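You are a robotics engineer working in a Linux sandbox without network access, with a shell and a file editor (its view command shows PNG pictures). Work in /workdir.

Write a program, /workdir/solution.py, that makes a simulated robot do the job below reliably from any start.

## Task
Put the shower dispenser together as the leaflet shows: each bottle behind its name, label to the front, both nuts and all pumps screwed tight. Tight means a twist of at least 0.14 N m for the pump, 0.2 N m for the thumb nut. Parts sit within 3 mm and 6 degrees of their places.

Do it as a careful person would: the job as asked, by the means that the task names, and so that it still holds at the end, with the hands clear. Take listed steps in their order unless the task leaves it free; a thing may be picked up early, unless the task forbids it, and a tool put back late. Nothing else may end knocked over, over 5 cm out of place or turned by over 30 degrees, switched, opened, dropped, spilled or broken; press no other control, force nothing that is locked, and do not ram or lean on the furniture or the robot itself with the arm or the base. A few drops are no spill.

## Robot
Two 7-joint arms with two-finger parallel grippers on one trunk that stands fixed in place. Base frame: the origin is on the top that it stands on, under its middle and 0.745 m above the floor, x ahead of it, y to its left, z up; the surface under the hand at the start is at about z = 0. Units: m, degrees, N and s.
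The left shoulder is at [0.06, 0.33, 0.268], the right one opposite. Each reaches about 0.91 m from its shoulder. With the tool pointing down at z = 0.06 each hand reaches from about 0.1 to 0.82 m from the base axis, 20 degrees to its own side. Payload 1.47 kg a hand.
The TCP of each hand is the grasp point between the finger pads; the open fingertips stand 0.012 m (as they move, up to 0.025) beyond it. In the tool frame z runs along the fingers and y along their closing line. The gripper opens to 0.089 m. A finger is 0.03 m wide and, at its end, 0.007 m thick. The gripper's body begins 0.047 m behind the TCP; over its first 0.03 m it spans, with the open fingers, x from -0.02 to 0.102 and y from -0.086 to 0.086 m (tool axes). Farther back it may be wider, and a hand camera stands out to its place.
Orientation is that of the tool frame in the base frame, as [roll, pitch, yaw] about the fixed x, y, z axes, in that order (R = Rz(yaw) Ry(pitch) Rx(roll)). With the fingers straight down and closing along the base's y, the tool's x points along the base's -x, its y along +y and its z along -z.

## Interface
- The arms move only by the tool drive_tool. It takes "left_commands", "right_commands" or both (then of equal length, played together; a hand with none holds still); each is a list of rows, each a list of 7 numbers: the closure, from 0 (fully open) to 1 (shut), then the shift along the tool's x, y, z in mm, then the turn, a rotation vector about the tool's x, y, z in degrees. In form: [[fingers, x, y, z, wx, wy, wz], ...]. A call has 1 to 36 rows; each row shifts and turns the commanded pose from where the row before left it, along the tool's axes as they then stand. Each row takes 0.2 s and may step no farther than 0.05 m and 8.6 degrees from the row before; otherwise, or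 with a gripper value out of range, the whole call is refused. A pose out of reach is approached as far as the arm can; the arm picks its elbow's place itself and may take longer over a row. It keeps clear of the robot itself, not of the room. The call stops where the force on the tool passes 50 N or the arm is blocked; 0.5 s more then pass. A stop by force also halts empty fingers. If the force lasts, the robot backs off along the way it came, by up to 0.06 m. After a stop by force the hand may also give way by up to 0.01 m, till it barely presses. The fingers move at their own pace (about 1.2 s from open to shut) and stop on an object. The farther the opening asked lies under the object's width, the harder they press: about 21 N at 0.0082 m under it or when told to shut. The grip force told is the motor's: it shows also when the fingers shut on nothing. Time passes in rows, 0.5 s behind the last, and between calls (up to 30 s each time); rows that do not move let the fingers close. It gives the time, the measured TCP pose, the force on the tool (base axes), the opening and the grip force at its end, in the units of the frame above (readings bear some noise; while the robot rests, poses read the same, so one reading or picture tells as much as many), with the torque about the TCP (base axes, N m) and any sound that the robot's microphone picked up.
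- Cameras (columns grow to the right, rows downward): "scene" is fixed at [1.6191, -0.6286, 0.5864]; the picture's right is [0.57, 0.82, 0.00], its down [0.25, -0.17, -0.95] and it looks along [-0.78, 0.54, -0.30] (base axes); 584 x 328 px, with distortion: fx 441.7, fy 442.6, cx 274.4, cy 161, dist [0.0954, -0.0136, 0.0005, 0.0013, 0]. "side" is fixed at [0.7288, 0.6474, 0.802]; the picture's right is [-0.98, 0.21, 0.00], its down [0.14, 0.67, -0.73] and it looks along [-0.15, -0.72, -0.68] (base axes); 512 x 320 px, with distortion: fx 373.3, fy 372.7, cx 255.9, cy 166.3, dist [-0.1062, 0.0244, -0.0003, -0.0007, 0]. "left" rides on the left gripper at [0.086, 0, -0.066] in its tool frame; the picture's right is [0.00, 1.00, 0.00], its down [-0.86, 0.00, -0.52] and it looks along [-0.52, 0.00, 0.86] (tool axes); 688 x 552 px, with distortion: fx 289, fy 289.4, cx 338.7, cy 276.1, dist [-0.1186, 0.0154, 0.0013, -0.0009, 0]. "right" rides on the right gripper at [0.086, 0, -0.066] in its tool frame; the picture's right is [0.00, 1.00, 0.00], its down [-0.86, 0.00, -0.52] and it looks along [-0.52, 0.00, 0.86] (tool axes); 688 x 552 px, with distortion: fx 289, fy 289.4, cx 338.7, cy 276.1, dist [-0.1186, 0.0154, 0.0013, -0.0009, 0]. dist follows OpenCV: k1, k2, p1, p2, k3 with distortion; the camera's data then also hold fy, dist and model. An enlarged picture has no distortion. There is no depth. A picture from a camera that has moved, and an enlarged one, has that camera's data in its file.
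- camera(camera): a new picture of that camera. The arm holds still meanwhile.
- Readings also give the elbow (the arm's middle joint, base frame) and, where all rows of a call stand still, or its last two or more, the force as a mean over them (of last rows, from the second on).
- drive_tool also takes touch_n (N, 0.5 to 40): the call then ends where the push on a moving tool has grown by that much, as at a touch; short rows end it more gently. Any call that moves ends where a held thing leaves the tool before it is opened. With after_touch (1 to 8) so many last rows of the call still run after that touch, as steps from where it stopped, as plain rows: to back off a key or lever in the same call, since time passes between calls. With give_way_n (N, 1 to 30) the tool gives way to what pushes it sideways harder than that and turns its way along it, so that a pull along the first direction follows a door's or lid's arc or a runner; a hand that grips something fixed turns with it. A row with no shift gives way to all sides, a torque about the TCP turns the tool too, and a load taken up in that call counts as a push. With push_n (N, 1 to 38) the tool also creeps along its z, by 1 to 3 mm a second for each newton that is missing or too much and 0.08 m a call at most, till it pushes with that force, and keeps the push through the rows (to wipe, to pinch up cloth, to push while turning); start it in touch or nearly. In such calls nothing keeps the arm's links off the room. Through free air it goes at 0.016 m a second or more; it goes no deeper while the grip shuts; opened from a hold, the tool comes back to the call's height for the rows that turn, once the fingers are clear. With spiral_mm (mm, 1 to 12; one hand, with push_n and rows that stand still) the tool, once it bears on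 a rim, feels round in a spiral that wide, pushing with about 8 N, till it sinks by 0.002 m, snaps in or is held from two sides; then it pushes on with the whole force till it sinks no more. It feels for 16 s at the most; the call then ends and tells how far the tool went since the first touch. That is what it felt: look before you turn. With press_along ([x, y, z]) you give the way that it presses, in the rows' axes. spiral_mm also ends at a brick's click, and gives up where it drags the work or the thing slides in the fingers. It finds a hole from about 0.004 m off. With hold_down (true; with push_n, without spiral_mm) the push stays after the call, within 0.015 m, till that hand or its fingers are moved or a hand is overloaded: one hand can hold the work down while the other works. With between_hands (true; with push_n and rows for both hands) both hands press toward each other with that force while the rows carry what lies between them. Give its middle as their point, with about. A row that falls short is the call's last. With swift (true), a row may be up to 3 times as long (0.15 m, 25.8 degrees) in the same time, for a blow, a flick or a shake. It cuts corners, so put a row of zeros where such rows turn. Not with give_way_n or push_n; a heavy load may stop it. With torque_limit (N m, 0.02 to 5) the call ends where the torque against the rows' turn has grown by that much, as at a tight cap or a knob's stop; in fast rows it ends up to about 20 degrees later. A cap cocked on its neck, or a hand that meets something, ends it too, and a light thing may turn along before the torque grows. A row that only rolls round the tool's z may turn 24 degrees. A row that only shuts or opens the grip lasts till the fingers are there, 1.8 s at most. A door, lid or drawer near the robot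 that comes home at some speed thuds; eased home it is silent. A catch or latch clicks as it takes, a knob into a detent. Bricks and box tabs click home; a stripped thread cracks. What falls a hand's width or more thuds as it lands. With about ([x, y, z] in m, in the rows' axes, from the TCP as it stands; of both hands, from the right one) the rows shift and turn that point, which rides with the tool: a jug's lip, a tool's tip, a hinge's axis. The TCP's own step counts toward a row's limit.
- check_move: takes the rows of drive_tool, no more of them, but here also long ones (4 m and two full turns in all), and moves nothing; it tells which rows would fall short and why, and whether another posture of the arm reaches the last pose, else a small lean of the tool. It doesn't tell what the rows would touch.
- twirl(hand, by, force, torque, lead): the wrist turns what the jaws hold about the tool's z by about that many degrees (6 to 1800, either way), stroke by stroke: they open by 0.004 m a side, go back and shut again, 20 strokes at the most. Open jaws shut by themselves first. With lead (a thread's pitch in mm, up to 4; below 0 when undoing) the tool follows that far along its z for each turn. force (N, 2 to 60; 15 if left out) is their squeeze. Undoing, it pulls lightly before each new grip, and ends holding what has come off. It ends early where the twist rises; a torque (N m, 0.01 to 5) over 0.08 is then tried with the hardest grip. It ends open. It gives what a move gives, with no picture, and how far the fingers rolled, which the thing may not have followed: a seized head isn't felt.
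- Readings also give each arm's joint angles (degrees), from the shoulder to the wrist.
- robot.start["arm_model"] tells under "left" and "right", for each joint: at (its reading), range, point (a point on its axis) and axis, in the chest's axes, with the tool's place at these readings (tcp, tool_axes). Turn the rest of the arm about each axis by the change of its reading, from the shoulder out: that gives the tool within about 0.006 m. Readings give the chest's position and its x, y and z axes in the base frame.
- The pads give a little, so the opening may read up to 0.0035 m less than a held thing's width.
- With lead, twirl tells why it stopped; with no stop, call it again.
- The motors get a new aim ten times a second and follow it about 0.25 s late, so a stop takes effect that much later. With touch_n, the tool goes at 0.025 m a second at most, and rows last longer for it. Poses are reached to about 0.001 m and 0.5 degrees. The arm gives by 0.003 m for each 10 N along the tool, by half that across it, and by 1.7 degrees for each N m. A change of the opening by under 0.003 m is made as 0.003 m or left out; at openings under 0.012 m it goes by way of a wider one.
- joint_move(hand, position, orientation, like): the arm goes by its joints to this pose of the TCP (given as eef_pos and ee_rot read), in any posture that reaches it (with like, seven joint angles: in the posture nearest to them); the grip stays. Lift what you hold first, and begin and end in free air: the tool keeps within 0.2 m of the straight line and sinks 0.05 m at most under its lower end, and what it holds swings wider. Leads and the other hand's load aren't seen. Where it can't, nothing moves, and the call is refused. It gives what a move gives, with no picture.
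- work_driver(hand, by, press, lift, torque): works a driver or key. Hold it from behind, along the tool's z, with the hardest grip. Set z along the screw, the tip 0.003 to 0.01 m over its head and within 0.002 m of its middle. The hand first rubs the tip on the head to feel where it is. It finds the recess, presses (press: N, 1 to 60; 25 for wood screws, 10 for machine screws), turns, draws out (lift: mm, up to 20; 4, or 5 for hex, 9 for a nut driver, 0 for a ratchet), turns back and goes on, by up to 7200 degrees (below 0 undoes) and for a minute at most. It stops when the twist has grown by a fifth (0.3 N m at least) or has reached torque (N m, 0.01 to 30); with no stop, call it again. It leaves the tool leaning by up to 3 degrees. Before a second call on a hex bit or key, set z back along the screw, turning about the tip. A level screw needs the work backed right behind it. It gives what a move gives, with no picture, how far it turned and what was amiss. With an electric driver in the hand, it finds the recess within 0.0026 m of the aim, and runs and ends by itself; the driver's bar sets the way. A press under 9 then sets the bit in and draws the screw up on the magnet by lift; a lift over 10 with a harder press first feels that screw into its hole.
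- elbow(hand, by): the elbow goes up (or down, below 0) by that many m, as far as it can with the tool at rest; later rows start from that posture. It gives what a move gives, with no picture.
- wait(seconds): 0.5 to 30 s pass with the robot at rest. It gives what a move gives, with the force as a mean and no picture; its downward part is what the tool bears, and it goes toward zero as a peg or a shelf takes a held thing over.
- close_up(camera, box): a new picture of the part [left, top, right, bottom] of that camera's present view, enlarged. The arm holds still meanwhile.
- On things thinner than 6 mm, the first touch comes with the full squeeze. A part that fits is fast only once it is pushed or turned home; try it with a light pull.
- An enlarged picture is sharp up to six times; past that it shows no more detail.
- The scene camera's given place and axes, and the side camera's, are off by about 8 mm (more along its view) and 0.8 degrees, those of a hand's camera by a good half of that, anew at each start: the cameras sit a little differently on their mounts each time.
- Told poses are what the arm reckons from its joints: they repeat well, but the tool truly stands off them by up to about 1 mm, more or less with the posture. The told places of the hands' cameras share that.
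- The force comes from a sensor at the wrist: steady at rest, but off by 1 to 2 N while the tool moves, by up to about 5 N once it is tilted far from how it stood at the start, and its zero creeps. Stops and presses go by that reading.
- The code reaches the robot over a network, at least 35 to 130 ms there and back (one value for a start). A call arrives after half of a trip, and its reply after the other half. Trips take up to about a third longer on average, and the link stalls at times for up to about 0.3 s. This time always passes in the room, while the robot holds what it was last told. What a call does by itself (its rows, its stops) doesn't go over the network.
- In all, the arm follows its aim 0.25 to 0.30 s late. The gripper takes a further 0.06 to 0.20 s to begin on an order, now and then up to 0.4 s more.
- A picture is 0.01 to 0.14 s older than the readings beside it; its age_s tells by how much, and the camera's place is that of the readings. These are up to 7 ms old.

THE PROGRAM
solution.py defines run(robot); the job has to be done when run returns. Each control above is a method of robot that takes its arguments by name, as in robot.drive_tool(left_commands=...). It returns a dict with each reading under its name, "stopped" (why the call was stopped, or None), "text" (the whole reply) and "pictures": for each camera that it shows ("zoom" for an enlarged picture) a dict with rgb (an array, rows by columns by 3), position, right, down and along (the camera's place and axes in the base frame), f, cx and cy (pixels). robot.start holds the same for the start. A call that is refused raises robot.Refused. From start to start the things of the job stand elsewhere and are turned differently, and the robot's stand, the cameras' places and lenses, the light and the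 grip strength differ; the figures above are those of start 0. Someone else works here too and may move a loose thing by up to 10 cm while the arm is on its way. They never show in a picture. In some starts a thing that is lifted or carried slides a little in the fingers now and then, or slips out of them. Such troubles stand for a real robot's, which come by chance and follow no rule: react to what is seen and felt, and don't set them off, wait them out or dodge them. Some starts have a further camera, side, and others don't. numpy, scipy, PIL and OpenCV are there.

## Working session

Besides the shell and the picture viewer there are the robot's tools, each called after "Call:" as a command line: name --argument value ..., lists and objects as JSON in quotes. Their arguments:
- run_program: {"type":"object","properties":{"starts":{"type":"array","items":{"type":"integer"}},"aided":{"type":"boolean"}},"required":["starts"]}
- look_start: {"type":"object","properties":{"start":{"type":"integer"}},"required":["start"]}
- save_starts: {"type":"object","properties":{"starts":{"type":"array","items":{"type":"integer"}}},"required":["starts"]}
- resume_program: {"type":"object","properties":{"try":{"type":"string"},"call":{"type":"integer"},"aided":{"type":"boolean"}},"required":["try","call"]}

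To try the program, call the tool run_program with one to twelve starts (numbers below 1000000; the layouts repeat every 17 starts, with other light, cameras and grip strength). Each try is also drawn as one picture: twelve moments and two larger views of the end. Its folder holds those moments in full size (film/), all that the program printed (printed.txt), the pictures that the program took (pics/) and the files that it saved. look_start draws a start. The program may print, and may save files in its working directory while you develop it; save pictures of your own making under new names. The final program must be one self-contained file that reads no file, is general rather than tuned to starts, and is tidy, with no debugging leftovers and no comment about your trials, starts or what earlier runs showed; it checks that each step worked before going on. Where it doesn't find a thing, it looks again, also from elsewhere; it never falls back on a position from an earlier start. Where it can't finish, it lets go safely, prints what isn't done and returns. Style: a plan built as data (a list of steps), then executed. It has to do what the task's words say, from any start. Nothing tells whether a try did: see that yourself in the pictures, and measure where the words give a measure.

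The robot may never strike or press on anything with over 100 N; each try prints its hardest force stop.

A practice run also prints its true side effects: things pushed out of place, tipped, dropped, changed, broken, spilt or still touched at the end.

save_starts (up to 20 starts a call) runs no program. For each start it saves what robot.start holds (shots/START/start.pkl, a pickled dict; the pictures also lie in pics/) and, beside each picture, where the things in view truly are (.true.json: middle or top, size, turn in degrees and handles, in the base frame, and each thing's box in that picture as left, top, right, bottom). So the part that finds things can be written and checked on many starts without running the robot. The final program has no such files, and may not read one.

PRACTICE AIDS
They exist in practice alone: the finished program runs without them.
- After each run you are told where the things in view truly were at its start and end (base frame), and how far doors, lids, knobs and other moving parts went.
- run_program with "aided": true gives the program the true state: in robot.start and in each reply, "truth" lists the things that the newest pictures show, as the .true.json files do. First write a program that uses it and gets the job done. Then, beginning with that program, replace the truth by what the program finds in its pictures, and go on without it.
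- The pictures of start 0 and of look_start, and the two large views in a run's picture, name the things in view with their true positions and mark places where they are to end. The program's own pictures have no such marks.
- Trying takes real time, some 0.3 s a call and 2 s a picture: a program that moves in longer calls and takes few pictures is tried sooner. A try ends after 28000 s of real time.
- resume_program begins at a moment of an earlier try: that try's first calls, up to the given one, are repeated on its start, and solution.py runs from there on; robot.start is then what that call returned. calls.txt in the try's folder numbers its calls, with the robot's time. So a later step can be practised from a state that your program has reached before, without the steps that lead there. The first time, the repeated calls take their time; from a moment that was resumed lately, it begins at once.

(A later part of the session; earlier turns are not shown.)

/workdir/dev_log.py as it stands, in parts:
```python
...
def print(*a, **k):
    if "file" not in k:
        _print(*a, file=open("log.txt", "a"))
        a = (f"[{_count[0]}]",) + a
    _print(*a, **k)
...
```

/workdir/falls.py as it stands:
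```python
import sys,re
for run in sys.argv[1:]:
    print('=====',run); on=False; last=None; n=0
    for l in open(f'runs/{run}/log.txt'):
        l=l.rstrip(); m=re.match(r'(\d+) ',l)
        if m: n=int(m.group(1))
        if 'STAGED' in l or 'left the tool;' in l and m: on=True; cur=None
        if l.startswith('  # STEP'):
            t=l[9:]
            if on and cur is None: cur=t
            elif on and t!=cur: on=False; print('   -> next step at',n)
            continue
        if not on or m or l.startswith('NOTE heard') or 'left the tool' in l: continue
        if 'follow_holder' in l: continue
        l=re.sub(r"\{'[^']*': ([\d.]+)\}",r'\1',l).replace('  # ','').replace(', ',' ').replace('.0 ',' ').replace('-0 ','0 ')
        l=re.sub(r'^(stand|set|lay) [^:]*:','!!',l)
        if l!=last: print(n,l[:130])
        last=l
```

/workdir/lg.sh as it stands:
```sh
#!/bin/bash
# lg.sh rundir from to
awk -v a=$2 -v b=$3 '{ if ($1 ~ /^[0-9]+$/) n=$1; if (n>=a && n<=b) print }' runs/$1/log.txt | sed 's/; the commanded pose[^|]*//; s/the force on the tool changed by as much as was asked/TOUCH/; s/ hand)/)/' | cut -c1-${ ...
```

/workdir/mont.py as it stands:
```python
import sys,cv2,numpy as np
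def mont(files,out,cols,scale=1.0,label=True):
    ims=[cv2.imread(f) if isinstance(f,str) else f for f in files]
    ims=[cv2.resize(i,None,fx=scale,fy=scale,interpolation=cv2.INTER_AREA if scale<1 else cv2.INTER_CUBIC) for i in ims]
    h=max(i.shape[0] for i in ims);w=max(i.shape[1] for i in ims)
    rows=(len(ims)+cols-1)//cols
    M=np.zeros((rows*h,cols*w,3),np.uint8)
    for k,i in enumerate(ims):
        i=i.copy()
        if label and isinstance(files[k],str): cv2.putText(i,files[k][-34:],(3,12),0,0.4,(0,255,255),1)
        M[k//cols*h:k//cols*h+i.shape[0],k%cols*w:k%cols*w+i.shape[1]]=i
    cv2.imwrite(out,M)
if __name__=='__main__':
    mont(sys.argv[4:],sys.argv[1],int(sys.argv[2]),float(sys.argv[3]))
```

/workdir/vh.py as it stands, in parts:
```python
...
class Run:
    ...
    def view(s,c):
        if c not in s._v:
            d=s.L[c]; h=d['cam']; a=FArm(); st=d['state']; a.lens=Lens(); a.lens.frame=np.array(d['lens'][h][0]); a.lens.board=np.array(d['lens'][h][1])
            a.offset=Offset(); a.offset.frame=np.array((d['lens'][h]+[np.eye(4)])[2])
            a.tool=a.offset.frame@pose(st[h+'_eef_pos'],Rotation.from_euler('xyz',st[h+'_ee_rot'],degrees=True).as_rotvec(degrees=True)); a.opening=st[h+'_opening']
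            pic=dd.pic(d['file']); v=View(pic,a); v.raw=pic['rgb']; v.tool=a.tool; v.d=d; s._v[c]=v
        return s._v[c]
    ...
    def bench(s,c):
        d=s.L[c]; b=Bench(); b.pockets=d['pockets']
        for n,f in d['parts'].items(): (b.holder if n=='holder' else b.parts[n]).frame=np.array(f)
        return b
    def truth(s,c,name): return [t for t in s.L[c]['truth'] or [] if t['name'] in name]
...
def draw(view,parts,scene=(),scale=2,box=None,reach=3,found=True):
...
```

```bash
cd /workdir && python3 falls.py 050_start65 | tail -50; ./lg.sh 050_start65 405 470 260
```

```text
286 in_fingers locking bar None 0.97 [-0.5 0.5 0.3 0.1 0.2 0.1]
291 recheck locking bar 0.95 0.95 [-0.5 0.2 0.3 0 0 0.1]
   -> next step at 291
356 STAGED FALL of pump 2 [0.539 0.116 0.296]
368 find pump 2 True 0.74 ('at' [49 226.8 41.1 -70.7 16.3 -10.3])
384 find pump 2 True 0.27 [-0.5 -0.9 0.8 4.7 0.3 19.3]
384 recheck pump 3 0.88 0.88 [0 -0.1 0.1 0 0 -0.3]
388 recheck pump 2 0.91 0.91 [0 0.1 0.2 0.1 0.1 -0.0]
407 find pump 2 True 0.29 ('at' [-14.7 191.1 16.8 54.7 -113.3 -126.9])
423 find pump 2 True 0.19 [-0.5 0.4 -0.3 -1.6 0.2 -3.5]
423 recheck pump 3 0.9 0.9 [2.3 7.1 0 0 0 0.8]
427 recheck pump 2 0.53 0.53 [0.8 0.4 -0.1 -0.1 0.1 0.1]
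429 !! the fingers met something on the way to the pump 2
441 find pump 2 True 0.23 ('at' [-14.8 191.1 16.8 55.2 -113.5 -127.0])
457 find pump 2 True 0.51 [-1 0.8 -0.1 -1.6 0.3 -2.9]
457 recheck pump 3 0.81 0.81 [0 -0.1 0.1 0 0 -0.4]
461 recheck pump 2 0.49 0.49 [0.9 0.5 -0.6 -0.1 0.1 0.2]
463 !! the fingers met something on the way to the pump 2
475 find pump 2 True 0.24 ('at' [-14.8 190.9 16.7 54.3 -113.9 -126.8])
491 find pump 2 True 0.11 [-1 0.9 0 -1.4 0.4 -3.2]
491 recheck pump 3 0.81 0.81 [0 0 0.1 0 0 0.3]
495 recheck pump 2 0.52 0.52 [0.8 0.4 -0.4 0 -0.1 0.2]
497 !! the fingers met something on the way to the pump 2
509 find pump 2 True 0.24 ('at' [-14.8 190.9 17 54 -114.2 -126.7])
525 find pump 2 True 0.17 [-0.6 0.2 0.1 -2.1 0.7 -3.7]
525 recheck pump 3 0.79 0.79 [-0.1 0.1 0.1 0 0 0.0]
529 recheck pump 2 0.53 0.53 [0.9 0.4 -0.3 -0.1 0.4 0.1]
531 !! the fingers met something on the way to the pump 2
543 find pump 2 True 0.25 ('at' [-14.8 191 16.6 54.3 -113.8 -126.9])
559 find pump 2 True 0.56 [-0.6 0.8 -0.1 -1.5 0.3 -3.4]
559 recheck pump 3 0.78 0.78 [0.1 0 0.1 0 0 -0.2]
563 recheck pump 2 0.54 0.54 [0.7 0.3 -0.3 0 -0.1 0.2]
565 !! the fingers met something on the way to the pump 2
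566 GAVE UP set pump 2 on its thread
   -> next step at 566
575 STAGED FALL of pump 3 [0.586 0.166 0.276]
587 find pump 3 True 0.3 ('at' [91.6 233.2 97.7 -6.1 11.9 74.9])
603 find pump 3 True 0.25 [-0.2 0.1 0.8 -0.4 0 -1.4]
607 recheck pump 3 0.91 0.91 [-0.5 0.4 -0.2 -0.2 0.3 0.7]
613 in_fingers pump 3 None 0.12 [1.2 0.1 -0.7 -0.8 1.5 -0.0]
634 !! the tube of pump 3 does not go in
637 in_fingers pump 3 None 0.1 [0.2 -0.1 0.2 0.3 1.1 -0.1]
656 find pump 3 True 0.95 ('at' [92.5 233.3 97.7 -5.4 12.9 79.5])
672 find pump 3 True 0.32 [0.2 0.3 0.4 0.5 -0.2 0.1]
676 recheck pump 3 0.91 0.91 [-0.1 0 0 -0.1 0.2 0.4]
684 in_fingers pump 3 None 0.26 [-0.4 -0.7 -0.7 -0.7 0.9 -0.6]
688 in_fingers pump 3 None 0.24 [-0.4 0 0.3 -0.2 0.4 -1.0]
688 follow_neck hand soap bottle None 0.3 [0 0 0 0 0 -0.0]
694 recheck pump 3 0.86 0.86 [-0.7 0.4 0.2 0 0 -1.3]
   -> next step at 694
405 717 l drive 3 {'swift': 1.0} [0.6001, 0.1357, 0.3208] [-179.9, 0.1, -64.7] F [0.4, -0.9, -0.9] M [0.13, 0.08, -0.02] op 0.0888 0.0 j [18, 2, -1, -44] 
406 720 l joint 0  [0.5039, 0.1614, 0.3204] [-180.0, 0.1, -155.9] F [0.5, -1.0, -0.9] M [0.14, 0.1, -0.02] op 0.0888 0.1 j [17, 4, 0, -135] 
407 camera left look_from<look_around
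  # find pump 2 True {'pump 2': 0.29} ('at', [-14.7, 191.1, 16.8, 54.7, -113.3, -126.9])
408 728 l drive 2 {'swift': 1.0} [0.5042, 0.1613, 0.3204] [-180.0, 0.1, -155.8] F [0.5, -1.0, -0.7] M [0.14, 0.09, -0.02] op 0.0888 0.1 j [17, 4, 0, -135] 
409 730 l joint 0  [0.4025, 0.1319, 0.3198] [179.9, 0.0, -165.2] F [0.4, -0.7, -1.2] M [0.1, 0.08, -0.01] op 0.0888 0.0 j [49, -16, -5, -131] 
410 camera left look_from<look_around
411 close_up left look_from<look_around
412 731 l drive 3 {'swift': 1.0} [0.403, 0.1318, 0.3198] [179.9, -0.1, -165.2] F [0.5, -0.8, -1.0] M [0.1, 0.1, -0.01] op 0.0888 0.0 j [49, -16, -5, -131] 
413 733 l joint 0  [0.5362, 0.0839, 0.3197] [179.9, -0.1, -72.3] F [0.5, -0.9, -1.0] M [0.13, 0.08, -0.02] op 0.0888 0.0 j [28, -1, 0, -45] 
414 camera left look_from<look_around
415 close_up left look_from<look_around
416 735 l drive 3 {'swift': 1.0} [0.5359, 0.0837, 0.3201] [180.0, -0.1, -72.5] F [0.8, -1.1, -0.9] M [0.14, 0.13, -0.01] op 0.0888 0.0 j [28, -1, 0, -45] 
417 737 l joint 0  [0.5834, 0.217, 0.3203] [179.8, 0.0, 32.8] F [0.6, -1.0, -1.1] M [0.14, 0.11, -0.02] op 0.0888 0.0 j [14, -3, 1, 44] 
418 camera left look_from<look_around
419 close_up left look_from<look_around
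420 738 l drive 2 {'swift': 1.0} [0.5834, 0.2168, 0.3203] [179.8, 0.0, 32.6] F [0.4, -0.7, -1.1] M [0.1, 0.08, -0.01] op 0.0888 0.0 j [15, -3, 1, 44] 
421 741 l joint 0  [0.451, 0.2645, 0.3199] [-179.9, 0.1, 125.7] F [0.6, -0.9, -0.7] M [0.12, 0.1, -0.01] op 0.0888 0.0 j [-7, 14, 4, 132] 
422 camera left look_from<look_around
423 close_up left look_from<look_around
  # find pump 2 True {'pump 2': 0.19} [-0.5, 0.4, -0.3, -1.6, 0.2, -3.5]
  # recheck pump 3 0.9 {'pump 3': 0.9} [2.3, 7.1, 0.0, 0.0, -0.0, 0.8]
424 770 l drive 3 {'swift': 1.0} [0.4512, 0.2645, 0.32] [-179.9, 0.1, 125.6] F [0.6, -0.9, -0.7] M [0.13, 0.11, -0.02] op 0.0248 0.1 j [-6, 14, 4, 131] 
425 774 l joint 0  [0.5209, 0.149, 0.3202] [172.1, 0.0, -62.3] F [0.5, -1.2, -1.3] M [0.16, 0.11, -0.04] op 0.0248 0.1 j [13, 6, 5, -44] 
426 776 l drive 8  [0.5208, 0.1489, 0.1164] [172.0, 0.0, -62.2] F [0.5, -0.9, -1.1] M [0.12, 0.12, -0.04] op 0.0248 0.0 j [13, 6, 5, -46] 
427 camera left take<grasp_for_goal
  # recheck pump 2 0.53 {'pump 2': 0.53} [0.8, 0.4, -0.1, -0.1, 0.1, 0.1]
428 778 l drive 2  [0.5202, 0.148, 0.1123] [172.1, 0.0, -62.2] F [0.4, -0.9, -0.7] M [0.12, 0.08, -0.03] op 0.0248 0.0 j [13, 6, 5, -46] 
429 780 l drive 16 {'touch_n': 5.0} [0.5157, 0.1457, 0.0806] [172.1, -0.1, -62.2] F [0.3, -0.9, -1.1] M [0.11, 0.08, -0.04] op 0.0248 0.1 j [14, 6, 5, -46] stopped in row 9 (left): TOUCH
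set pump 2 on its thread: the fingers met something on the way to the pump 2
430 782 l drive 5  [0.5238, 0.1499, 0.1404] [172.1, 0.0, -62.2] F [0.6, -1.1, -1.2] M [0.15, 0.12, -0.04] op 0.0248 0.0 j [13, 6, 5, -46] 
  # STEP set pump 2 on its thread
431 784 l drive 10 {'swift': 1.0} [0.4373, 0.1325, 0.3206] [180.0, -0.1, -162.9] F [0.6, -0.9, -0.8] M [0.13, 0.09, -0.02] op 0.0888 0.0 j [15, 11, 2, -137] 
432 camera left look_from<look_around
433 785 l drive 2 {'swift': 1.0} [0.4373, 0.1324, 0.3205] [180.0, -0.1, -162.9] F [0.5, -1.2, -0.8] M [0.17, 0.08, -0.02] op 0.0888 0.1 j [15, 11, 2, -137] 
434 788 l joint 0  [0.528, 0.0962, 0.32] [179.9, 0.0, -71.5] F [0.9, -0.9, -0.6] M [0.12, 0.14, -0.02] op 0.0888 0.0 j [24, 3, 0, -45] 
435 camera left look_from<look_around
436 789 l drive 2 {'swift': 1.0} [0.5278, 0.0964, 0.3199] [179.9, 0.0, -71.6] F [0.9, -0.7, -0.7] M [0.1, 0.14, -0.02] op 0.0888 0.1 j [24, 3, 0, -45] 
437 792 l joint 0  [0.5635, 0.1892, 0.3198] [179.8, 0.2, 29.2] F [0.6, -1.0, -0.8] M [0.15, 0.1, -0.02] op 0.0888 0.1 j [16, 0, 0, 45] 
438 camera left look_from<look_around
439 793 l drive 3 {'swift': 1.0} [0.5635, 0.189, 0.3197] [179.8, 0.2, 29.1] F [0.6, -0.8, -0.9] M [0.11, 0.09, -0.01] op 0.0888 0.1 j [16, 0, 0, 45] 
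440 795 l joint 0  [0.4718, 0.2238, 0.3202] [179.9, 0.0, 120.7] F [0.9, -0.9, -0.8] M [0.13, 0.14, -0.02] op 0.0888 0.1 j [14, 0, 0, 135] 
441 camera left look_from<look_around
  # find pump 2 True {'pump 2': 0.23} ('at', [-14.8, 191.1, 16.8, 55.2, -113.5, -127.0])
442 804 l drive 2 {'swift': 1.0} [0.4718, 0.2238, 0.3201] [179.9, 0.0, 120.6] F [0.8, -0.8, -1.0] M [0.12, 0.13, -0.02] op 0.0888 0.0 j [14, 0, 0, 135] 
443 805 l joint 0  [0.4508, 0.2642, 0.3199] [179.9, -0.1, 125.3] F [0.7, -0.8, -0.9] M [0.11, 0.12, -0.02] op 0.0888 0.1 j [-7, 14, 4, 131] 
444 camera left look_from<look_around
445 close_up left look_from<look_around
446 807 l drive 3 {'swift': 1.0} [0.4511, 0.2643, 0.32] [179.9, -0.1, 125.4] F [0.6, -0.7, -0.7] M [0.1, 0.1, -0.02] op 0.0888 0.1 j [-7, 14, 4, 131] 
447 809 l joint 0  [0.5837, 0.2169, 0.3196] [180.0, 0.1, 32.7] F [0.6, -0.7, -0.8] M [0.09, 0.12, -0.02] op 0.0888 0.1 j [11, 1, 0, 45] 
448 camera left look_from<look_around
449 close_up left look_from<look_around
450 810 l drive 3 {'swift': 1.0} [0.584, 0.2167, 0.32] [180.0, 0.1, 32.8] F [0.8, -0.7, -1.1] M [0.09, 0.14, -0.02] op 0.0888 0.1 j [11, 1, 0, 45] 
451 813 l joint 0  [0.5359, 0.0832, 0.3203] [-179.9, 0.2, -72.5] F [0.9, -1.1, -1.3] M [0.15, 0.14, -0.02] op 0.0888 0.1 j [24, 4, -1, -44] 
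452 camera left look_from<look_around
453 close_up left look_from<look_around
454 814 l drive 2 {'swift': 1.0} [0.536, 0.0835, 0.3203] [-179.9, 0.2, -72.4] F [0.7, -1.0, -1.3] M [0.13, 0.11, -0.02] op 0.0888 0.0 j [24, 4, -1, -44] 
455 817 l joint 0  [0.4026, 0.1324, 0.32] [-179.8, 0.3, -165.1] F [0.7, -0.9, -1.1] M [0.13, 0.11, -0.02] op 0.0888 0.0 j [48, -15, -5, -131] 
456 camera left look_from<look_around
457 close_up left look_from<look_around
  # find pump 2 True {'pump 2': 0.51} [-1.0, 0.8, -0.1, -1.6, 0.3, -2.9]
  # recheck pump 3 0.81 {'pump 3': 0.81} [-0.0, -0.1, 0.1, -0.0, -0.0, -0.4]
458 842 l drive 2 {'swift': 1.0} [0.4021, 0.1314, 0.3202] [-179.8, 0.3, -165.0] F [1.0, -0.8, -1.1] M [0.1, 0.16, -0.02] op 0.0248 0.0 j [48, -15, -5, -131] 
459 844 l joint 0  [0.5219, 0.1496, 0.3199] [171.9, 0.2, -62.2] F [0.6, -0.9, -1.4] M [0.1, 0.12, -0.03] op 0.0248 0.0 j [14, 5, 5, -44] 
460 847 l drive 8  [0.5213, 0.1478, 0.1173] [171.8, -0.1, -62.4] F [0.6, -0.5, -1.0] M [0.06, 0.11, -0.03] op 0.0248 0.1 j [14, 5, 6, -46] 
461 camera left take<grasp_for_goal
  # recheck pump 2 0.49 {'pump 2': 0.49} [0.9, 0.5, -0.6, -0.1, 0.1, 0.2]
462 848 l drive 2  [0.5204, 0.1472, 0.1129] [171.9, -0.1, -62.4] F [0.8, -0.5, -1.4] M [0.05, 0.16, -0.03] op 0.0248 0.0 j [14, 5, 6, -46] 
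463 850 l drive 16 {'touch_n': 5.0} [0.5166, 0.1454, 0.0804] [171.8, -0.3, -62.4] F [-0.1, -0.3, 0.3] M [0.0, 0.13, -0.07] op 0.0248 0.1 j [14, 6, 6, -46] stopped in row 10 (left): TOUCH
set pump 2 on its thread: the fingers met something on the way to the pump 2
464 852 l drive 5  [0.524, 0.1492, 0.1402] [171.9, -0.2, -62.3] F [0.8, -0.6, -1.4] M [0.07, 0.15, -0.03] op 0.0248 0.1 j [14, 6, 5, -46] 
  # STEP set pump 2 on its thread
465 854 l drive 10 {'swift': 1.0} [0.4355, 0.131, 0.3195] [-180.0, 0.1, -163.1] F [0.8, -0.6, -1.2] M [0.07, 0.12, -0.02] op 0.0888 0.0 j [17, 10, 2, -137] 
466 camera left look_from<look_around
467 856 l drive 3 {'swift': 1.0} [0.4356, 0.131, 0.3194] [-180.0, 0.1, -163.0] F [1.0, -0.7, -1.0] M [0.09, 0.15, -0.02] op 0.0888 0.0 j [17, 10, 2, -137] 
468 858 l joint 0  [0.5286, 0.096, 0.3199] [179.8, 0.0, -71.7] F [0.8, -0.6, -1.3] M [0.07, 0.13, -0.02] op 0.0888 0.0 j [24, 3, 0, -45] 
469 camera left look_from<look_around
470 860 l drive 3 {'swift': 1.0} [0.5284, 0.096, 0.3201] [179.8, 0.0, -71.8] F [0.8, -0.4, -1.2] M [0.05, 0.14, -0.02] op 0.0888 0.0 j [24, 3, 0, -45] 
```

```bash
cd /workdir && ls runs/050_start65/pics | grep -E "^(3[6-9]|4[0-2])" | grep png | tr '\n' ' '; ./lg.sh 050_start65 385 399 240; cat > t90.py <<'E'
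from t39 import *
from mont import mont
R=Run(sys.argv[1]); name=sys.argv[2]; cs=[int(c) for c in sys.argv[3:]]
ims=[]
for c in cs:
    v=R.view(c); b=R.bench(max(cs)); p=b.parts[name]
    ims.append(draw(v,[p] if p.frame is not None else [],b.known,1,None,found=False))
    print(c,[(np.round(t['centre'],3).tolist(),np.round(t['foot_top_z'],3).tolist(),t.get('tilt')) for t in R.truth(c,name)])
mont(ims,'v/u.png',2)
E
python3 t90.py 050_start65 "pump 2" 388 411 419 427
```

```text
364_left.png 368_left.png 375_left.png 379_left.png 385_left.png 390_left.png 400_left.png 403_left.png 406_left.png 409_left.png 413_left.png 414_zoom.png 417_left.png 418_zoom.png 421_left.png 422_zoom.png 425_left.png 426_zoom.png 385 689 l drive 3 {'swift': 1.0} [0.5163, 0.2949, 0.3207] [180.0, 0.2, 130.6] F [0.5, -0.6, -0.8] M [0.09, 0.09, -0.02] op 0.0243 0.1 j [2, 2, 0, 135] 
386 691 l joint 0  [0.5511, 0.1627, 0.3203] [-179.9, -4.8, 69.1] F [0.5, -1.1, -0.2] M [0.13, 0.09, -0.01] op 0.0243 0.0 j [20, 1, -5, 91] 
387 693 l drive 7  [0.5516, 0.164, 0.1314] [180.0, -5.3, 69.7] F [0.2, -1.0, -0.8] M [0.15, 0.04, -0.02] op 0.0243 0.1 j [20, 0, -7, 95] 
388 camera left take<grasp_for_goal
  # recheck pump 2 0.91 {'pump 2': 0.91} [0.0, 0.1, 0.2, 0.1, 0.1, -0.0]
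389 694 l drive 2  [0.5516, 0.1651, 0.1266] [180.0, -5.2, 69.8] F [0.6, -0.9, -0.7] M [0.14, 0.09, -0.01] op 0.0243 0.0 j [20, 0, -7, 95] 
390 698 l drive 15 {'touch_n': 5.0} [0.5539, 0.1706, 0.0573] [180.0, -5.2, 69.3] F [0.2, -0.9, -0.4] M [0.13, 0.03, -0.01] op 0.0243 0.0 j [20, 0, -8, 95] 
391 699 l drive 1  [0.5539, 0.1706, 0.057] [180.0, -5.2, 69.3] F [0.3, -0.8, -0.6] M [0.11, 0.05, -0.01] op 0.0119 27.6 j [20, 0, -8, 95] 
392 701 l drive 8 {'touch_n': 5.0} [0.555, 0.1696, 0.0571] [-179.6, -5.4, 69.1] F [0.5, -0.9, 0.0] M [0.07, 0.1, -0.01] op 0.0119 28.0 j [20, 0, -8, 95] stopped in row 4 (left): TOUCH
393 702 l drive 4  [0.5538, 0.1692, 0.0875] [179.9, -5.2, 69.2] F [0.4, -1.0, -0.6] M [0.14, 0.08, -0.01] op 0.0119 27.8 j [20, 0, -7, 94] 
394 704 l drive 22  [0.555, 0.17, 0.2059] [179.3, -5.2, 69.3] F [0.9, -1.2, 0.3] M [0.18, 0.15, 0.0] op 0.0 22.7 j [20, 0, -6, 92] stopped in row 5 (left): the held thing left the tool
set pump 2 on its thread: the left hand did not arrive (stopped in row 5 (left): the held thing left the tool
395 705 l drive 1  [0.5551, 0.1702, 0.2055] [179.3, -4.9, 69.2] F [0.6, -1.1, -0.5] M [0.15, 0.1, -0.01] op 0.014 0.1 j [20, 0, -6, 92] 
396 707 l drive 5  [0.5526, 0.1649, 0.266] [179.3, -4.9, 69.2] F [0.3, -0.7, -0.9] M [0.1, 0.05, -0.01] op 0.014 0.0 j [20, 1, -5, 92] 
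  # STEP set pump 2 on its thread
397 709 l drive 7 {'swift': 1.0} [0.5299, 0.2569, 0.3195] [179.8, 0.1, 125.9] F [0.4, -0.9, -0.7] M [0.12, 0.07, -0.02] op 0.0888 0.1 j [15, -6, 0, 135] 
398 camera left look_from<look_around
399 710 l drive 3 {'swift': 1.0} [0.5299, 0.257, 0.3195] [179.8, 0.1, 125.9] F [0.6, -1.1, -0.7] M [0.15, 0.11, -0.02] op 0.0888 0.0 j [15, -6, 0, 135] 
388 [([0.635, 0.247, 0.091], [0.021, 0.161], 0), ([0.56, 0.17, 0.036], [-0.012, 0.084], 67), ([0.523, -0.1, 0.116], [0.046, 0.186], 0)]
411 [([0.628, 0.25, 0.091], [0.021, 0.161], 0), ([0.507, 0.131, 0.023], [-0.002, 0.047], 90), ([0.52, -0.099, 0.116], [0.046, 0.186], 0)]
419 [([0.628, 0.25, 0.091], [0.021, 0.161], 0), ([0.507, 0.131, 0.023], [-0.002, 0.047], 90), ([0.52, -0.099, 0.116], [0.046, 0.186], 0)]
427 [([0.628, 0.25, 0.091], [0.021, 0.161], 0), ([0.507, 0.131, 0.023], [-0.002, 0.047], 90), ([0.52, -0.099, 0.116], [0.046, 0.186], 0)]
```

View /workdir/v/u.png

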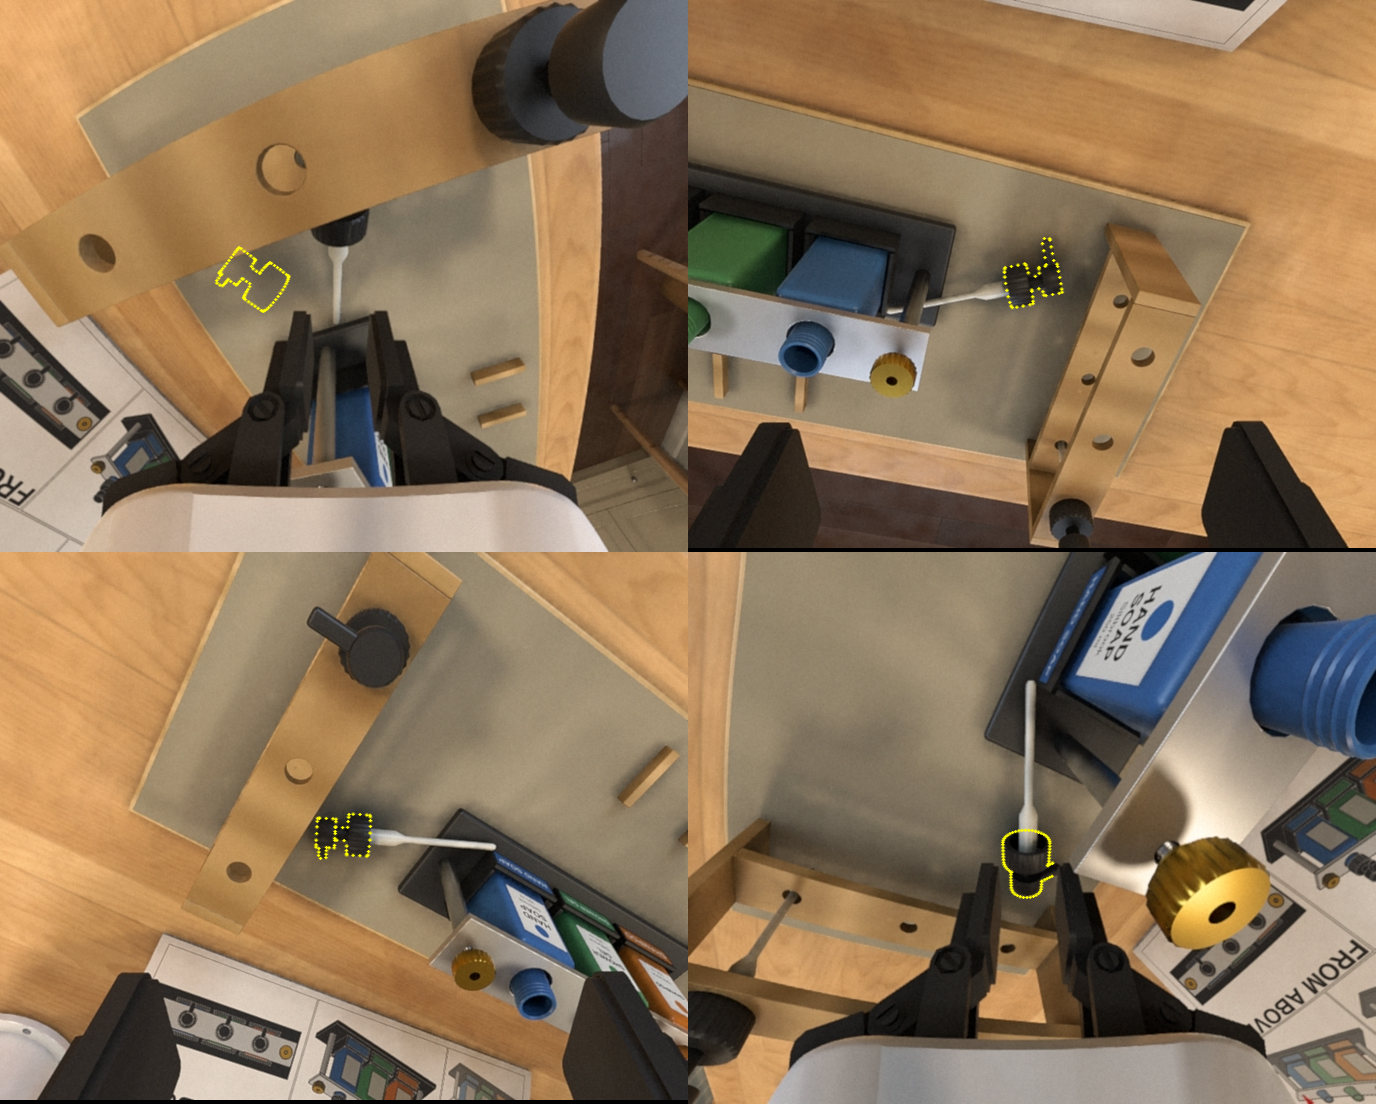

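```bash
cd /workdir && cat src/d_sight.py
```

```text
# ---------------------------------------------------------------- what things look like

def drum(radius, low, high):
    return np.vstack([ring(radius, low), ring(radius, high)])


def brick(low, high, rounding=0.0):
    corners = np.array(list(product(*zip(np.add(low, rounding), np.subtract(high, rounding)))))
    ball = np.array([way for way in product((-1, 0, 1), repeat=3) if any(way)], float)
    ball *= rounding / np.linalg.norm(ball, axis=1, keepdims=True)
    return np.unique((corners[:, None] + ball).reshape(-1, 3).round(6), axis=0)


def along(loop, spacing):
    """Evenly spaced points round a loop, and its direction at each."""
    sides = np.roll(loop, -1, axis=0) - loop
    lengths = np.linalg.norm(sides, axis=1) + 1e-12
    ends = np.cumsum(lengths)
    marks = (np.arange(max(8, ends[-1] // spacing)) + 0.5) / max(8, ends[-1] // spacing) * ends[-1]
    side = np.searchsorted(ends, marks)
    ways = sides[side] / lengths[side, None]
    return loop[side] + ways * (marks - ends[side] + lengths[side])[:, None], ways


class Shape:
    """Convex pieces that make the silhouette, and rims: flat loops, each running anticlockwise
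    round what has its colour. Glossy faces, given as planes, mirror their surroundings at a slant."""

    def __init__(self, pieces, rims=(), silhouette=True, glossy=()):
        self.pieces, self.rims, self.silhouette, self.glossy = pieces, rims, silhouette, np.reshape(glossy, (-1, 4))
        faces = [np.unique(ConvexHull(piece).equations.round(6), axis=0) for piece in pieces]
        self.planes, self.firsts = np.vstack(faces), np.cumsum([0] + [len(face) for face in faces[:-1]])

    def blocks(self, eye, points, limit):
        """Whether the rays from the eye through the points enter the shape before this share of the way."""
        gap = -(self.planes[:, :3] @ eye + self.planes[:, 3]) - 0.0005
        rate = (points - eye) @ self.planes[:, :3].T + 1e-12
        enter = np.maximum.reduceat(np.where(rate < 0, gap / rate, 0), self.firsts, axis=1)
        leave = np.minimum.reduceat(np.where(rate > 0, gap / rate, limit), self.firsts, axis=1)
        return (enter < np.minimum(leave, limit)).any(axis=1)

    def edges(self, seen_from):
        """Points, directions and colour of the edges that show, given the shape's pose in a camera's frame."""
        eye = inverse(seen_from)[:3, 3]
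        spacing = max(norm(eye) / 80, 0.0015)
        slant = (self.glossy[:, :3] @ eye + self.glossy[:, 3]) / norm(eye)
        mirrors = self.glossy[(slant > -0.02) & (slant < 0.2)]
        for piece in self.pieces if self.silhouette else ():
            local = apply(seen_from, piece)
            if local[:, 2].min() > 0.01:
                flat = (local[:, :2] / local[:, 2:]).astype(np.float32)
                points, ways = along(piece[cv2.convexHull(flat, clockwise=True, returnPoints=False)[:, 0]], spacing)
                keep = ~self.blocks(eye, points, 9) & (points @ mirrors[:, :3].T + mirrors[:, 3] < -0.0052).all(axis=1)
                yield points[keep], ways[keep], None
        for rim in self.rims:
            way = eye - rim.loop.mean(axis=0)
            if way @ rim.facing > 0.2 * norm(way):
                points, ways = along(rim.loop, spacing)
                keep = ~self.blocks(eye, points, 0.99)
                yield points[keep], ways[keep], rim.colour


@dataclass(frozen=True)
class Rim:
    loop: np.ndarray
    facing: tuple = (0, 0, 1)
    colour: str = None


LABEL = np.array([(BOTTLE_HALF, y, z) for y, z in ((-0.019, 0.039), (0.019, 0.039), (0.019, 0.094), (-0.019, 0.094))])
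SHEET = np.array([(0, y, z) for y, z in ((-1, 0), (1, 0), (1, 1), (-1, 1))]) * (0, LEAFLET_HALF, LEAFLET_HEIGHT)
BAR_FACE = np.array([(x, y, 1) for x, y in ((-1, -1), (1, -1), (1, 1), (-1, 1))]) * (*BAR_HALF, BAR_THICK)
BAR_HOLES = [ring(0.014, BAR_THICK) + (0, y, 0) for y in POCKET_YS] + [ring(0.0036, BAR_THICK) + (0, y, 0) for y in POST_YS]
NECK = drum(NECK_RADIUS, BOTTLE_SHOULDER, BOTTLE_TOP)
MOUTH = Rim(ring(MOUTH_RADIUS, BOTTLE_TOP), colour="dark")
PUMP_BODY = Shape([drum(COLLAR_RADIUS, 0, COLLAR_HEIGHT), drum(0.005, COLLAR_HEIGHT, 0.026),
                   drum(HEAD_RADIUS, 0.026, PUMP_TOP)])

SHAPES = {
    "holder": Shape([brick((-BASE_HALF[0], -BASE_HALF[1], 0), (*BASE_HALF, BASE_TOP), 0.002),
                     *[brick((-POCKET_HALF, y - POCKET_HALF, 0), (POCKET_HALF, y + POCKET_HALF, POCKET_TOP))
                       for y in POCKET_YS]]),
    "rack": Shape([*[brick((-RACK_HALF, RACK_ENDS[0], z - 0.006), (RACK_HALF, RACK_ENDS[1], z))
                     for z in (RACK_SHELF, RACK_TOP)], *[brick(*wall) for wall in SOLIDS["rack"][1:]]]),
    "leaflet": Shape([np.vstack([SHEET, SHEET - (0.003, 0, 0)])], [Rim(SHEET, (1, 0, 0))], silhouette=False),
    "neck": Shape([NECK], [MOUTH]),
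    "bottle": Shape([brick((-BOTTLE_HALF, -BOTTLE_HALF, 0), (BOTTLE_HALF, BOTTLE_HALF, BOTTLE_SHOULDER), 0.0048), NECK],
                    [MOUTH, Rim(LABEL, (1, 0, 0), "pale")],
                    glossy=[(x, y, 0, -BOTTLE_HALF) for x, y in ((1, 0), (-1, 0), (0, 1), (0, -1))]),
    "bar": Shape([brick((-BAR_HALF[0], -BAR_HALF[1], 0), (*BAR_HALF, BAR_THICK))],
                 [Rim(BAR_FACE), *[Rim(hole[::-1]) for hole in BAR_HOLES]], silhouette=False),
    "nut": Shape([drum(NUT_RADIUS, 0.005, NUT_HEIGHT), drum(0.007, 0, 0.005)],
                 [Rim(ring(0.003, NUT_HEIGHT), colour="dark"), Rim(ring(0.003, 0)[::-1], (0, 0, -1), "dark")]),
    "pump": Shape([*PUMP_BODY.pieces, brick((0, -0.004, 0.032), (NOZZLE_REACH, 0.004, 0.038), 0.001)]),
}

# Hues as (red - green, green - blue) over brightness, in light that makes the work board grey.
HUES = {"orange": (0.63, 0.55), "green": (-0.56, 0.32), "blue": (-0.33, -0.58), "brass": (0.27, 0.72)}


@dataclass(eq=False)
class Part:
    name: str
    kind: str
    colour: str
    frame: np.ndarray = None
    last_seen: np.ndarray = None
    home: np.ndarray = None
    screwed: float = 0.0


class Lens:
    """How a hand camera truly sits on its mount, and how it renders the work board's colour."""

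    def __init__(self):
        self.frame = np.eye(4)
        self.board = np.array([133.0, 120.0, 100.0])


class View:
    """One picture of a hand camera."""

    def __init__(self, picture, arm):
        self.rgb = cv2.GaussianBlur(picture["rgb"].astype(np.float32), (0, 0), 0.7)
        self.offset, self.lens = arm.offset, arm.lens
        axes = Rotation.from_matrix(np.array([picture["right"], picture["down"], picture["along"]]).T)
        self.told = pose(picture["position"], axes.as_rotvec(degrees=True))
        self.focal = np.array([picture["f"], picture.get("fy", picture["f"])])
        self.centre = np.array([picture["cx"], picture["cy"]])
        self.distortion = picture.get("dist", [0] * 5)
        self.hand = [apply(inverse(self.offset.frame @ self.told) @ arm.tool, piece) for piece in hand_pieces(arm.opening)]
        self.maps, self.clear = {}, self.beside_hand()

    def renew(self):
        """Take up what has been learnt about the lens."""
        self.maps, self.clear = {}, self.beside_hand()

    @property
    def frame(self):
        return self.offset.frame @ self.told @ self.lens.frame

    def project(self, local):
        """Pixels of points in the camera's frame; those beside or behind it land far outside."""
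        depth = np.maximum(local[..., 2], np.hypot(local[..., 0], local[..., 1]) / 2.2 + 1e-9)
        x, y = local[..., 0] / depth, local[..., 1] / depth
        k1, k2, p1, p2, k3 = self.distortion
        r = x * x + y * y
        gain = 1 + r * (k1 + r * (k2 + r * k3))
        bent = [x * gain + 2 * p1 * x * y + p2 * (r + 2 * x * x), y * gain + p1 * (r + 2 * y * y) + 2 * p2 * x * y]
        return np.where(depth[..., None] > local[..., 2:], -1000, np.stack(bent, -1) * self.focal + self.centre)

    def pixels(self, points):
        return self.project(apply(inverse(self.frame), points))

    def beside_hand(self):
        """An image that is 1 where the hand does not hide the scene."""
        clear = np.zeros(self.rgb.shape[:2], np.float32)
        clear[3:-3, 3:-3] = 1
        for piece in self.hand:
            pixels = self.project(apply(inverse(self.lens.frame), piece))
            pixels = pixels[pixels[:, 0] > -1000]
            if len(pixels) > 2:
                cv2.fillConvexPoly(clear, cv2.convexHull(pixels.astype(np.int32)), 0)
        return cv2.erode(clear, np.ones((5, 5)))

    def map(self, colour):
        """An image that is about 1 where the picture has this colour and lower elsewhere."""
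        if colour not in self.maps:
            red, green, blue = cv2.split(self.rgb / self.lens.board.astype(np.float32))
            level = (red + green + blue) / 3 + 0.05
            warm, yellow = (red - green) / level, (green - blue) / level
            if colour in HUES:
                image = 1 - np.hypot(warm - HUES[colour][0], yellow - HUES[colour][1]) / 0.6
            elif colour == "black":
                image = 1.35 * (1 - np.minimum(level, 1.5)) - 1.5 * np.maximum(np.hypot(warm, yellow + 0.07) - 0.15, 0)
            elif colour == "steel":
                image = 0.3 + 0.5 * level - 4 * np.minimum(np.hypot(warm + 0.06, yellow + 0.16), 0.3)
            elif colour == "pale":
                image = 1 - np.hypot(warm + 0.03, yellow + 0.08) / 0.6 + 0.7 * np.minimum(level - 1, 0)
            else:
                image = -np.log(level + 0.2)
            self.maps[colour] = image.astype(np.float32)
        return self.maps[colour]


def sample(image, pixels):
    """Values of an image at any array of pixels; 0 outside it."""
    flat = np.ascontiguousarray(pixels, np.float32).reshape(-1, 2)
    grid = np.resize(flat, (len(flat) // 1000 + 1, 1000, 2)) if len(flat) else np.zeros((1, 1, 2), np.float32)
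    values = cv2.remap(image, grid, None, cv2.INTER_LINEAR).reshape(-1, *image.shape[2:])
    return values[:len(flat)].reshape(*pixels.shape[:-1], *image.shape[2:])


def in_sight(view, points, others):
    """Which points are in the picture and hidden neither by the hand nor by other parts."""
    seen = sample(view.clear, view.pixels(points)) > 0.99
    for other in others:
        into = inverse(other.frame)
        seen[seen] = ~SHAPES[other.kind].blocks(apply(into, view.frame[:3, 3]), apply(into, points[seen]), 0.995)
    return seen


# ---------------------------------------------------------------- fitting shapes to pictures

def steepest(fall, steps, near, width):
    """For each row, the place and height of the best peak of fall that is close to near."""
    peaks = (fall[:, 1:-1] >= fall[:, :-2]) & (fall[:, 1:-1] > fall[:, 2:])
    best = np.argmax(fall[:, 1:-1] * peaks / (1 + ((steps[1:-1] - near) / width) ** 2), axis=1)
    before, peak, after = (fall[np.arange(len(best)), best + k] for k in range(3))
    place = steps[1 + best] + 0.25 * np.clip((after - before) / (2 * peak - before - after + 1e-6), -1, 1)
    return place, peak * peaks[np.arange(len(best)), best]


def find_edges(view, pixels, normals, colour, reach):
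    """How far out along the normals the colour ends, and how sure that is."""
    def across(offsets):
        return pixels[:, None] + normals[:, None] * offsets[..., None]

    steps = np.arange(-reach - 1, reach + 1.1, 0.5)
    clear = sample(view.clear, across(steps)) > 0.99
    fall = sample(view.map(colour), across(steps - 1)) - sample(view.map(colour), across(steps + 1))
    rough, contrast = steepest(fall * clear, steps, 0, reach)
    close = np.arange(-2, 2.1, 0.5)
    change = sample(view.rgb, across(rough[:, None] + close - 0.7)) - sample(view.rgb, across(rough[:, None] + close + 0.7))
    fine, sharp = steepest((change * change[:, 3:6].sum(axis=1, keepdims=True)).sum(axis=2), close, 0, 2)
    return rough + fine * (sharp > 0), np.clip(contrast / 0.2 - 0.25, 0, 1) * np.where(sharp > 0, 1, 0.3)


class Edges:
    """Points on the edges that a part should show in a view, and how far off the picture has them."""

    def __init__(self, view, part, others, reach):
        seen_from = inverse(view.frame) @ part.frame
        others = [other for other in others if other is not part]
        found = [np.zeros((0, 9))]
        for points, ways, colour in SHAPES[part.kind].edges(seen_from):
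            keep = in_sight(view, apply(part.frame, points), others)
            points, ways = points[keep], ways[keep]
            pixels = view.project(apply(seen_from, points))
            normals = (view.project(apply(seen_from, points + 1e-4 * ways)) - pixels) @ [[0, 1], [-1, 0]]
            normals /= np.linalg.norm(normals, axis=1, keepdims=True) + 1e-12
            found.append(np.column_stack([points, pixels, normals,
                                          *find_edges(view, pixels, normals, colour or part.colour, reach)]))
        found = np.vstack(found)
        self.points, self.pixels, self.normals = found[:, :3], found[:, 3:5], found[:, 5:7]
        self.miss, self.weight = found[:, 7], found[:, 8]
        local = apply(seen_from, self.points)
        slope = np.stack([((view.project(local + 1e-5 * axis) - self.pixels) * self.normals).sum(axis=1) / 1e-5
                          for axis in np.eye(3)], axis=1)
        own = slope @ seen_from[:3, :3]
        by_part = np.hstack([rate @ part.frame[:3, :3].T for rate in (own, np.radians(np.cross(self.points, own)))])
        self.rates = {part: by_part, view.offset: -by_part, view.lens: -np.c_[slope, np.radians(np.cross(local, slope))]}

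    def slopes(self, body):
        """How far the points move in the picture as the body is shifted and turned."""
        return self.rates.get(body, np.zeros((len(self.points), 6)))


def poses(positions, turns):
    out = np.tile(np.eye(4), (len(turns), 1, 1))
    out[:, :3, :3], out[:, :3, 3] = Rotation.from_rotvec(turns, degrees=True).as_matrix(), positions
    return out


def at_each(frames, points):
    return points @ frames[:, :3, :3].swapaxes(1, 2) + frames[:, None, :3, 3]


def nudged(frame, changes):
    """The frame, shifted and turned on the spot by each of the changes."""
    return poses(frame[:3, 3] + changes[:, :3], changes[:, 3:]) @ pose(-frame[:3, 3]) @ frame


def fit(views, spreads, others=(), reaches=(8, 5, 3, 2, 2)):
    """Move parts, lenses and offsets, each by about its spread (three shifts, three turns, in the base's axes) at
    most, until the parts' edges lie on those in the views. Gives for each part the share of its edges that do."""
    bodies = list(spreads)
    parts = [body for body in bodies if isinstance(body, Part)]
    starts, scale = [body.frame for body in bodies], np.concatenate([spreads[body] for body in bodies]) + 1e-9
    for reach in reaches:
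        edges = {(view, part): Edges(view, part, others, reach) for view, part in product(views, parts)}
        slopes = np.vstack([np.hstack([edge.slopes(body) for body in bodies]) for edge in edges.values()]) * scale
        miss, weight = (np.concatenate([getattr(edge, key) for edge in edges.values()]) for key in ("miss", "weight"))
        strayed = np.concatenate([np.r_[(body.frame - start)[:3, 3], turn_of(body.frame @ inverse(start))]
                                  for start, body in zip(starts, bodies)]) / scale * (scale > 1e-8)
        step = np.zeros(len(scale))
        for _ in range(6):
            trust = 0.3 * weight / (1 + ((miss - slopes @ step) / (0.25 * reach)) ** 2)
            step = np.linalg.solve(slopes.T @ (slopes * trust[:, None]) + np.eye(len(scale)),
                                   slopes.T @ (trust * miss) - strayed)
        for body, change in zip(bodies, (step * scale).reshape(-1, 6)):
            body.frame = nudged(body.frame, change[None])[0]
    matched = {part: np.concatenate([edges[view, part].weight * (np.abs(edges[view, part].miss) < 1.3) for view in views])
               for part in parts}
    return {part: float(shares.sum() / (len(shares) + 3)) for part, shares in matched.items()}


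# ---------------------------------------------------------------- searching

def pairs(xs, ys, z):
    return np.array([(x, y, z) for x, y in product(xs, ys)])


# For each kind: points inside it, which show its colour from every side, and points round it.
PROBES = {
    "holder": (pairs((-0.036, 0, 0.036), np.linspace(-0.13, 0.13, 7), 0.01),
               np.vstack([pairs((-0.065, 0.065), np.linspace(-0.13, 0.13, 5), 0),
                          pairs((-0.035, -0.02, 0.02, 0.035), (-0.16, 0.16), 0)])),
    "leaflet": (block((0, -0.2, 0.01), (0, 0.2, 0.29), 0.06), along(1.15 * SHEET - (0, 0, 0.02), 0.05)[0]),
    "bottle": (np.vstack([block((-0.021, -0.021, 0.005), (0.021, 0.021, 0.1), 0.035), ring(0.009, 0.127, 8)]),
               np.vstack([ring(0.046, 0.02, 8), ring(0.046, 0.09, 8), ring(0.024, 0.13, 8)])),
    "bar": (np.vstack([pairs((-0.018, 0.018), np.linspace(-0.13, 0.13, 8), 0.005),
                       pairs((0,), (-0.1, -0.035, 0.035, 0.1), 0.005)]),
            np.vstack([pairs((-0.032, 0.032), np.linspace(-0.13, 0.13, 5), 0.005),
                       pairs((-0.005, 0.005), (-0.148, *POCKET_YS, 0.148), 0.005)])),
    "nut": (np.vstack([ring(0.009, 0.007, 6), ring(0.009, 0.014, 6)]), ring(0.02, 0.01, 10)),
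    "pump": (np.vstack([ring(0.013, 0.003, 6), ring(0.013, 0.013, 6), ring(0.008, 0.037, 6),
                        pairs(np.linspace(0.016, 0.03, 6), (0,), 0.035)]),
             np.vstack([ring(0.025, 0.008, 8), ring(0.02, 0.035, 8)[1:], ring(0.01, -0.012, 4)])),
}
HEARTS = {"holder": (0, 0, 0.01), "bottle": (0, 0, 0.06), "bar": (0, 0.035, 0.005), "nut": (0, 0, 0.009),
          "pump": (0, 0, 0.015), "leaflet": (0, 0, 0.13)}


def coloured(views, colour, points, others=(), gap=1):
    """For each point, the share of the views in which it lies on this colour, or on a gap in it under so many pixels."""
    hits, looks = 0, 0.4
    for view in views:
        pixels, image = view.pixels(points), cv2.morphologyEx(view.map(colour), cv2.MORPH_CLOSE, np.ones((gap, gap)))
        seen = in_sight(view, points, others) if others else sample(view.clear, pixels)
        hits, looks = hits + seen * np.clip(sample(image, pixels) / 0.3 - 1.2, 0, 1), looks + seen
    return hits / looks


def likeness(views, part, frames, others=()):
    """For each pose, how well the part's colour fills its shape and no more than that."""
    scores = []
    for batch in np.array_split(frames, len(frames) // 5000 + 1):
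        inside, outside = (coloured(views, part.colour, at_each(batch, probes), others) for probes in PROBES[part.kind])
        scores.append(inside.mean(axis=1) - 0.6 * outside.mean(axis=1))
    return np.concatenate(scores)


def candidates(views, part, spots, turns, spread, count):
    """The likeliest poses of a part that has its heart near one of the spots and about one of the turns."""
    centred = inverse(pose(HEARTS[part.kind]))
    if part.kind == "bottle":
        # Its label may cover its heart.
        shares = coloured(views, part.colour, spots[:, None] + 0.02 * SIX_WAYS, gap=37).mean(axis=1)
    else:
        shares = coloured(views, part.colour, spots)
    spots = spots[np.argsort(-shares)[:min(np.count_nonzero(shares > 0.3), 60000 // len(turns))]]
    frames = poses(np.repeat(spots, len(turns), axis=0), np.tile(turns, (len(spots), 1)))
    scores = likeness(views, part, frames @ centred) if len(frames) else np.zeros(0)
    # What only few of the views show may as well be something farther off.
    scores *= np.mean([sample(view.clear, view.pixels(frames[:, :3, 3])) for view in views], axis=0) ** 0.6
    chance, found = np.random.default_rng(0), []
    while len(found) < count and scores.max(initial=0) > 0.12:
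        best = frames[np.argmax(scores)]
        alike = np.einsum("nij,ij->n", frames[:, :3, :3], best[:3, :3]) > 2.2
        scores[(np.linalg.norm(frames[:, :3, 3] - best[:3, 3], axis=1) < 0.025) & alike] = 0
        for shrink in (1, 0.7, 0.5, 0.35, 0.25):
            changes = chance.normal(size=(150, 6)) * spread * shrink
            likeliest = np.argsort(-likeness(views, part, nudged(best, changes) @ centred))[:10]
            best = nudged(best, changes[likeliest].mean(axis=0, keepdims=True))[0]
        found.append(best @ centred)
    return found
```

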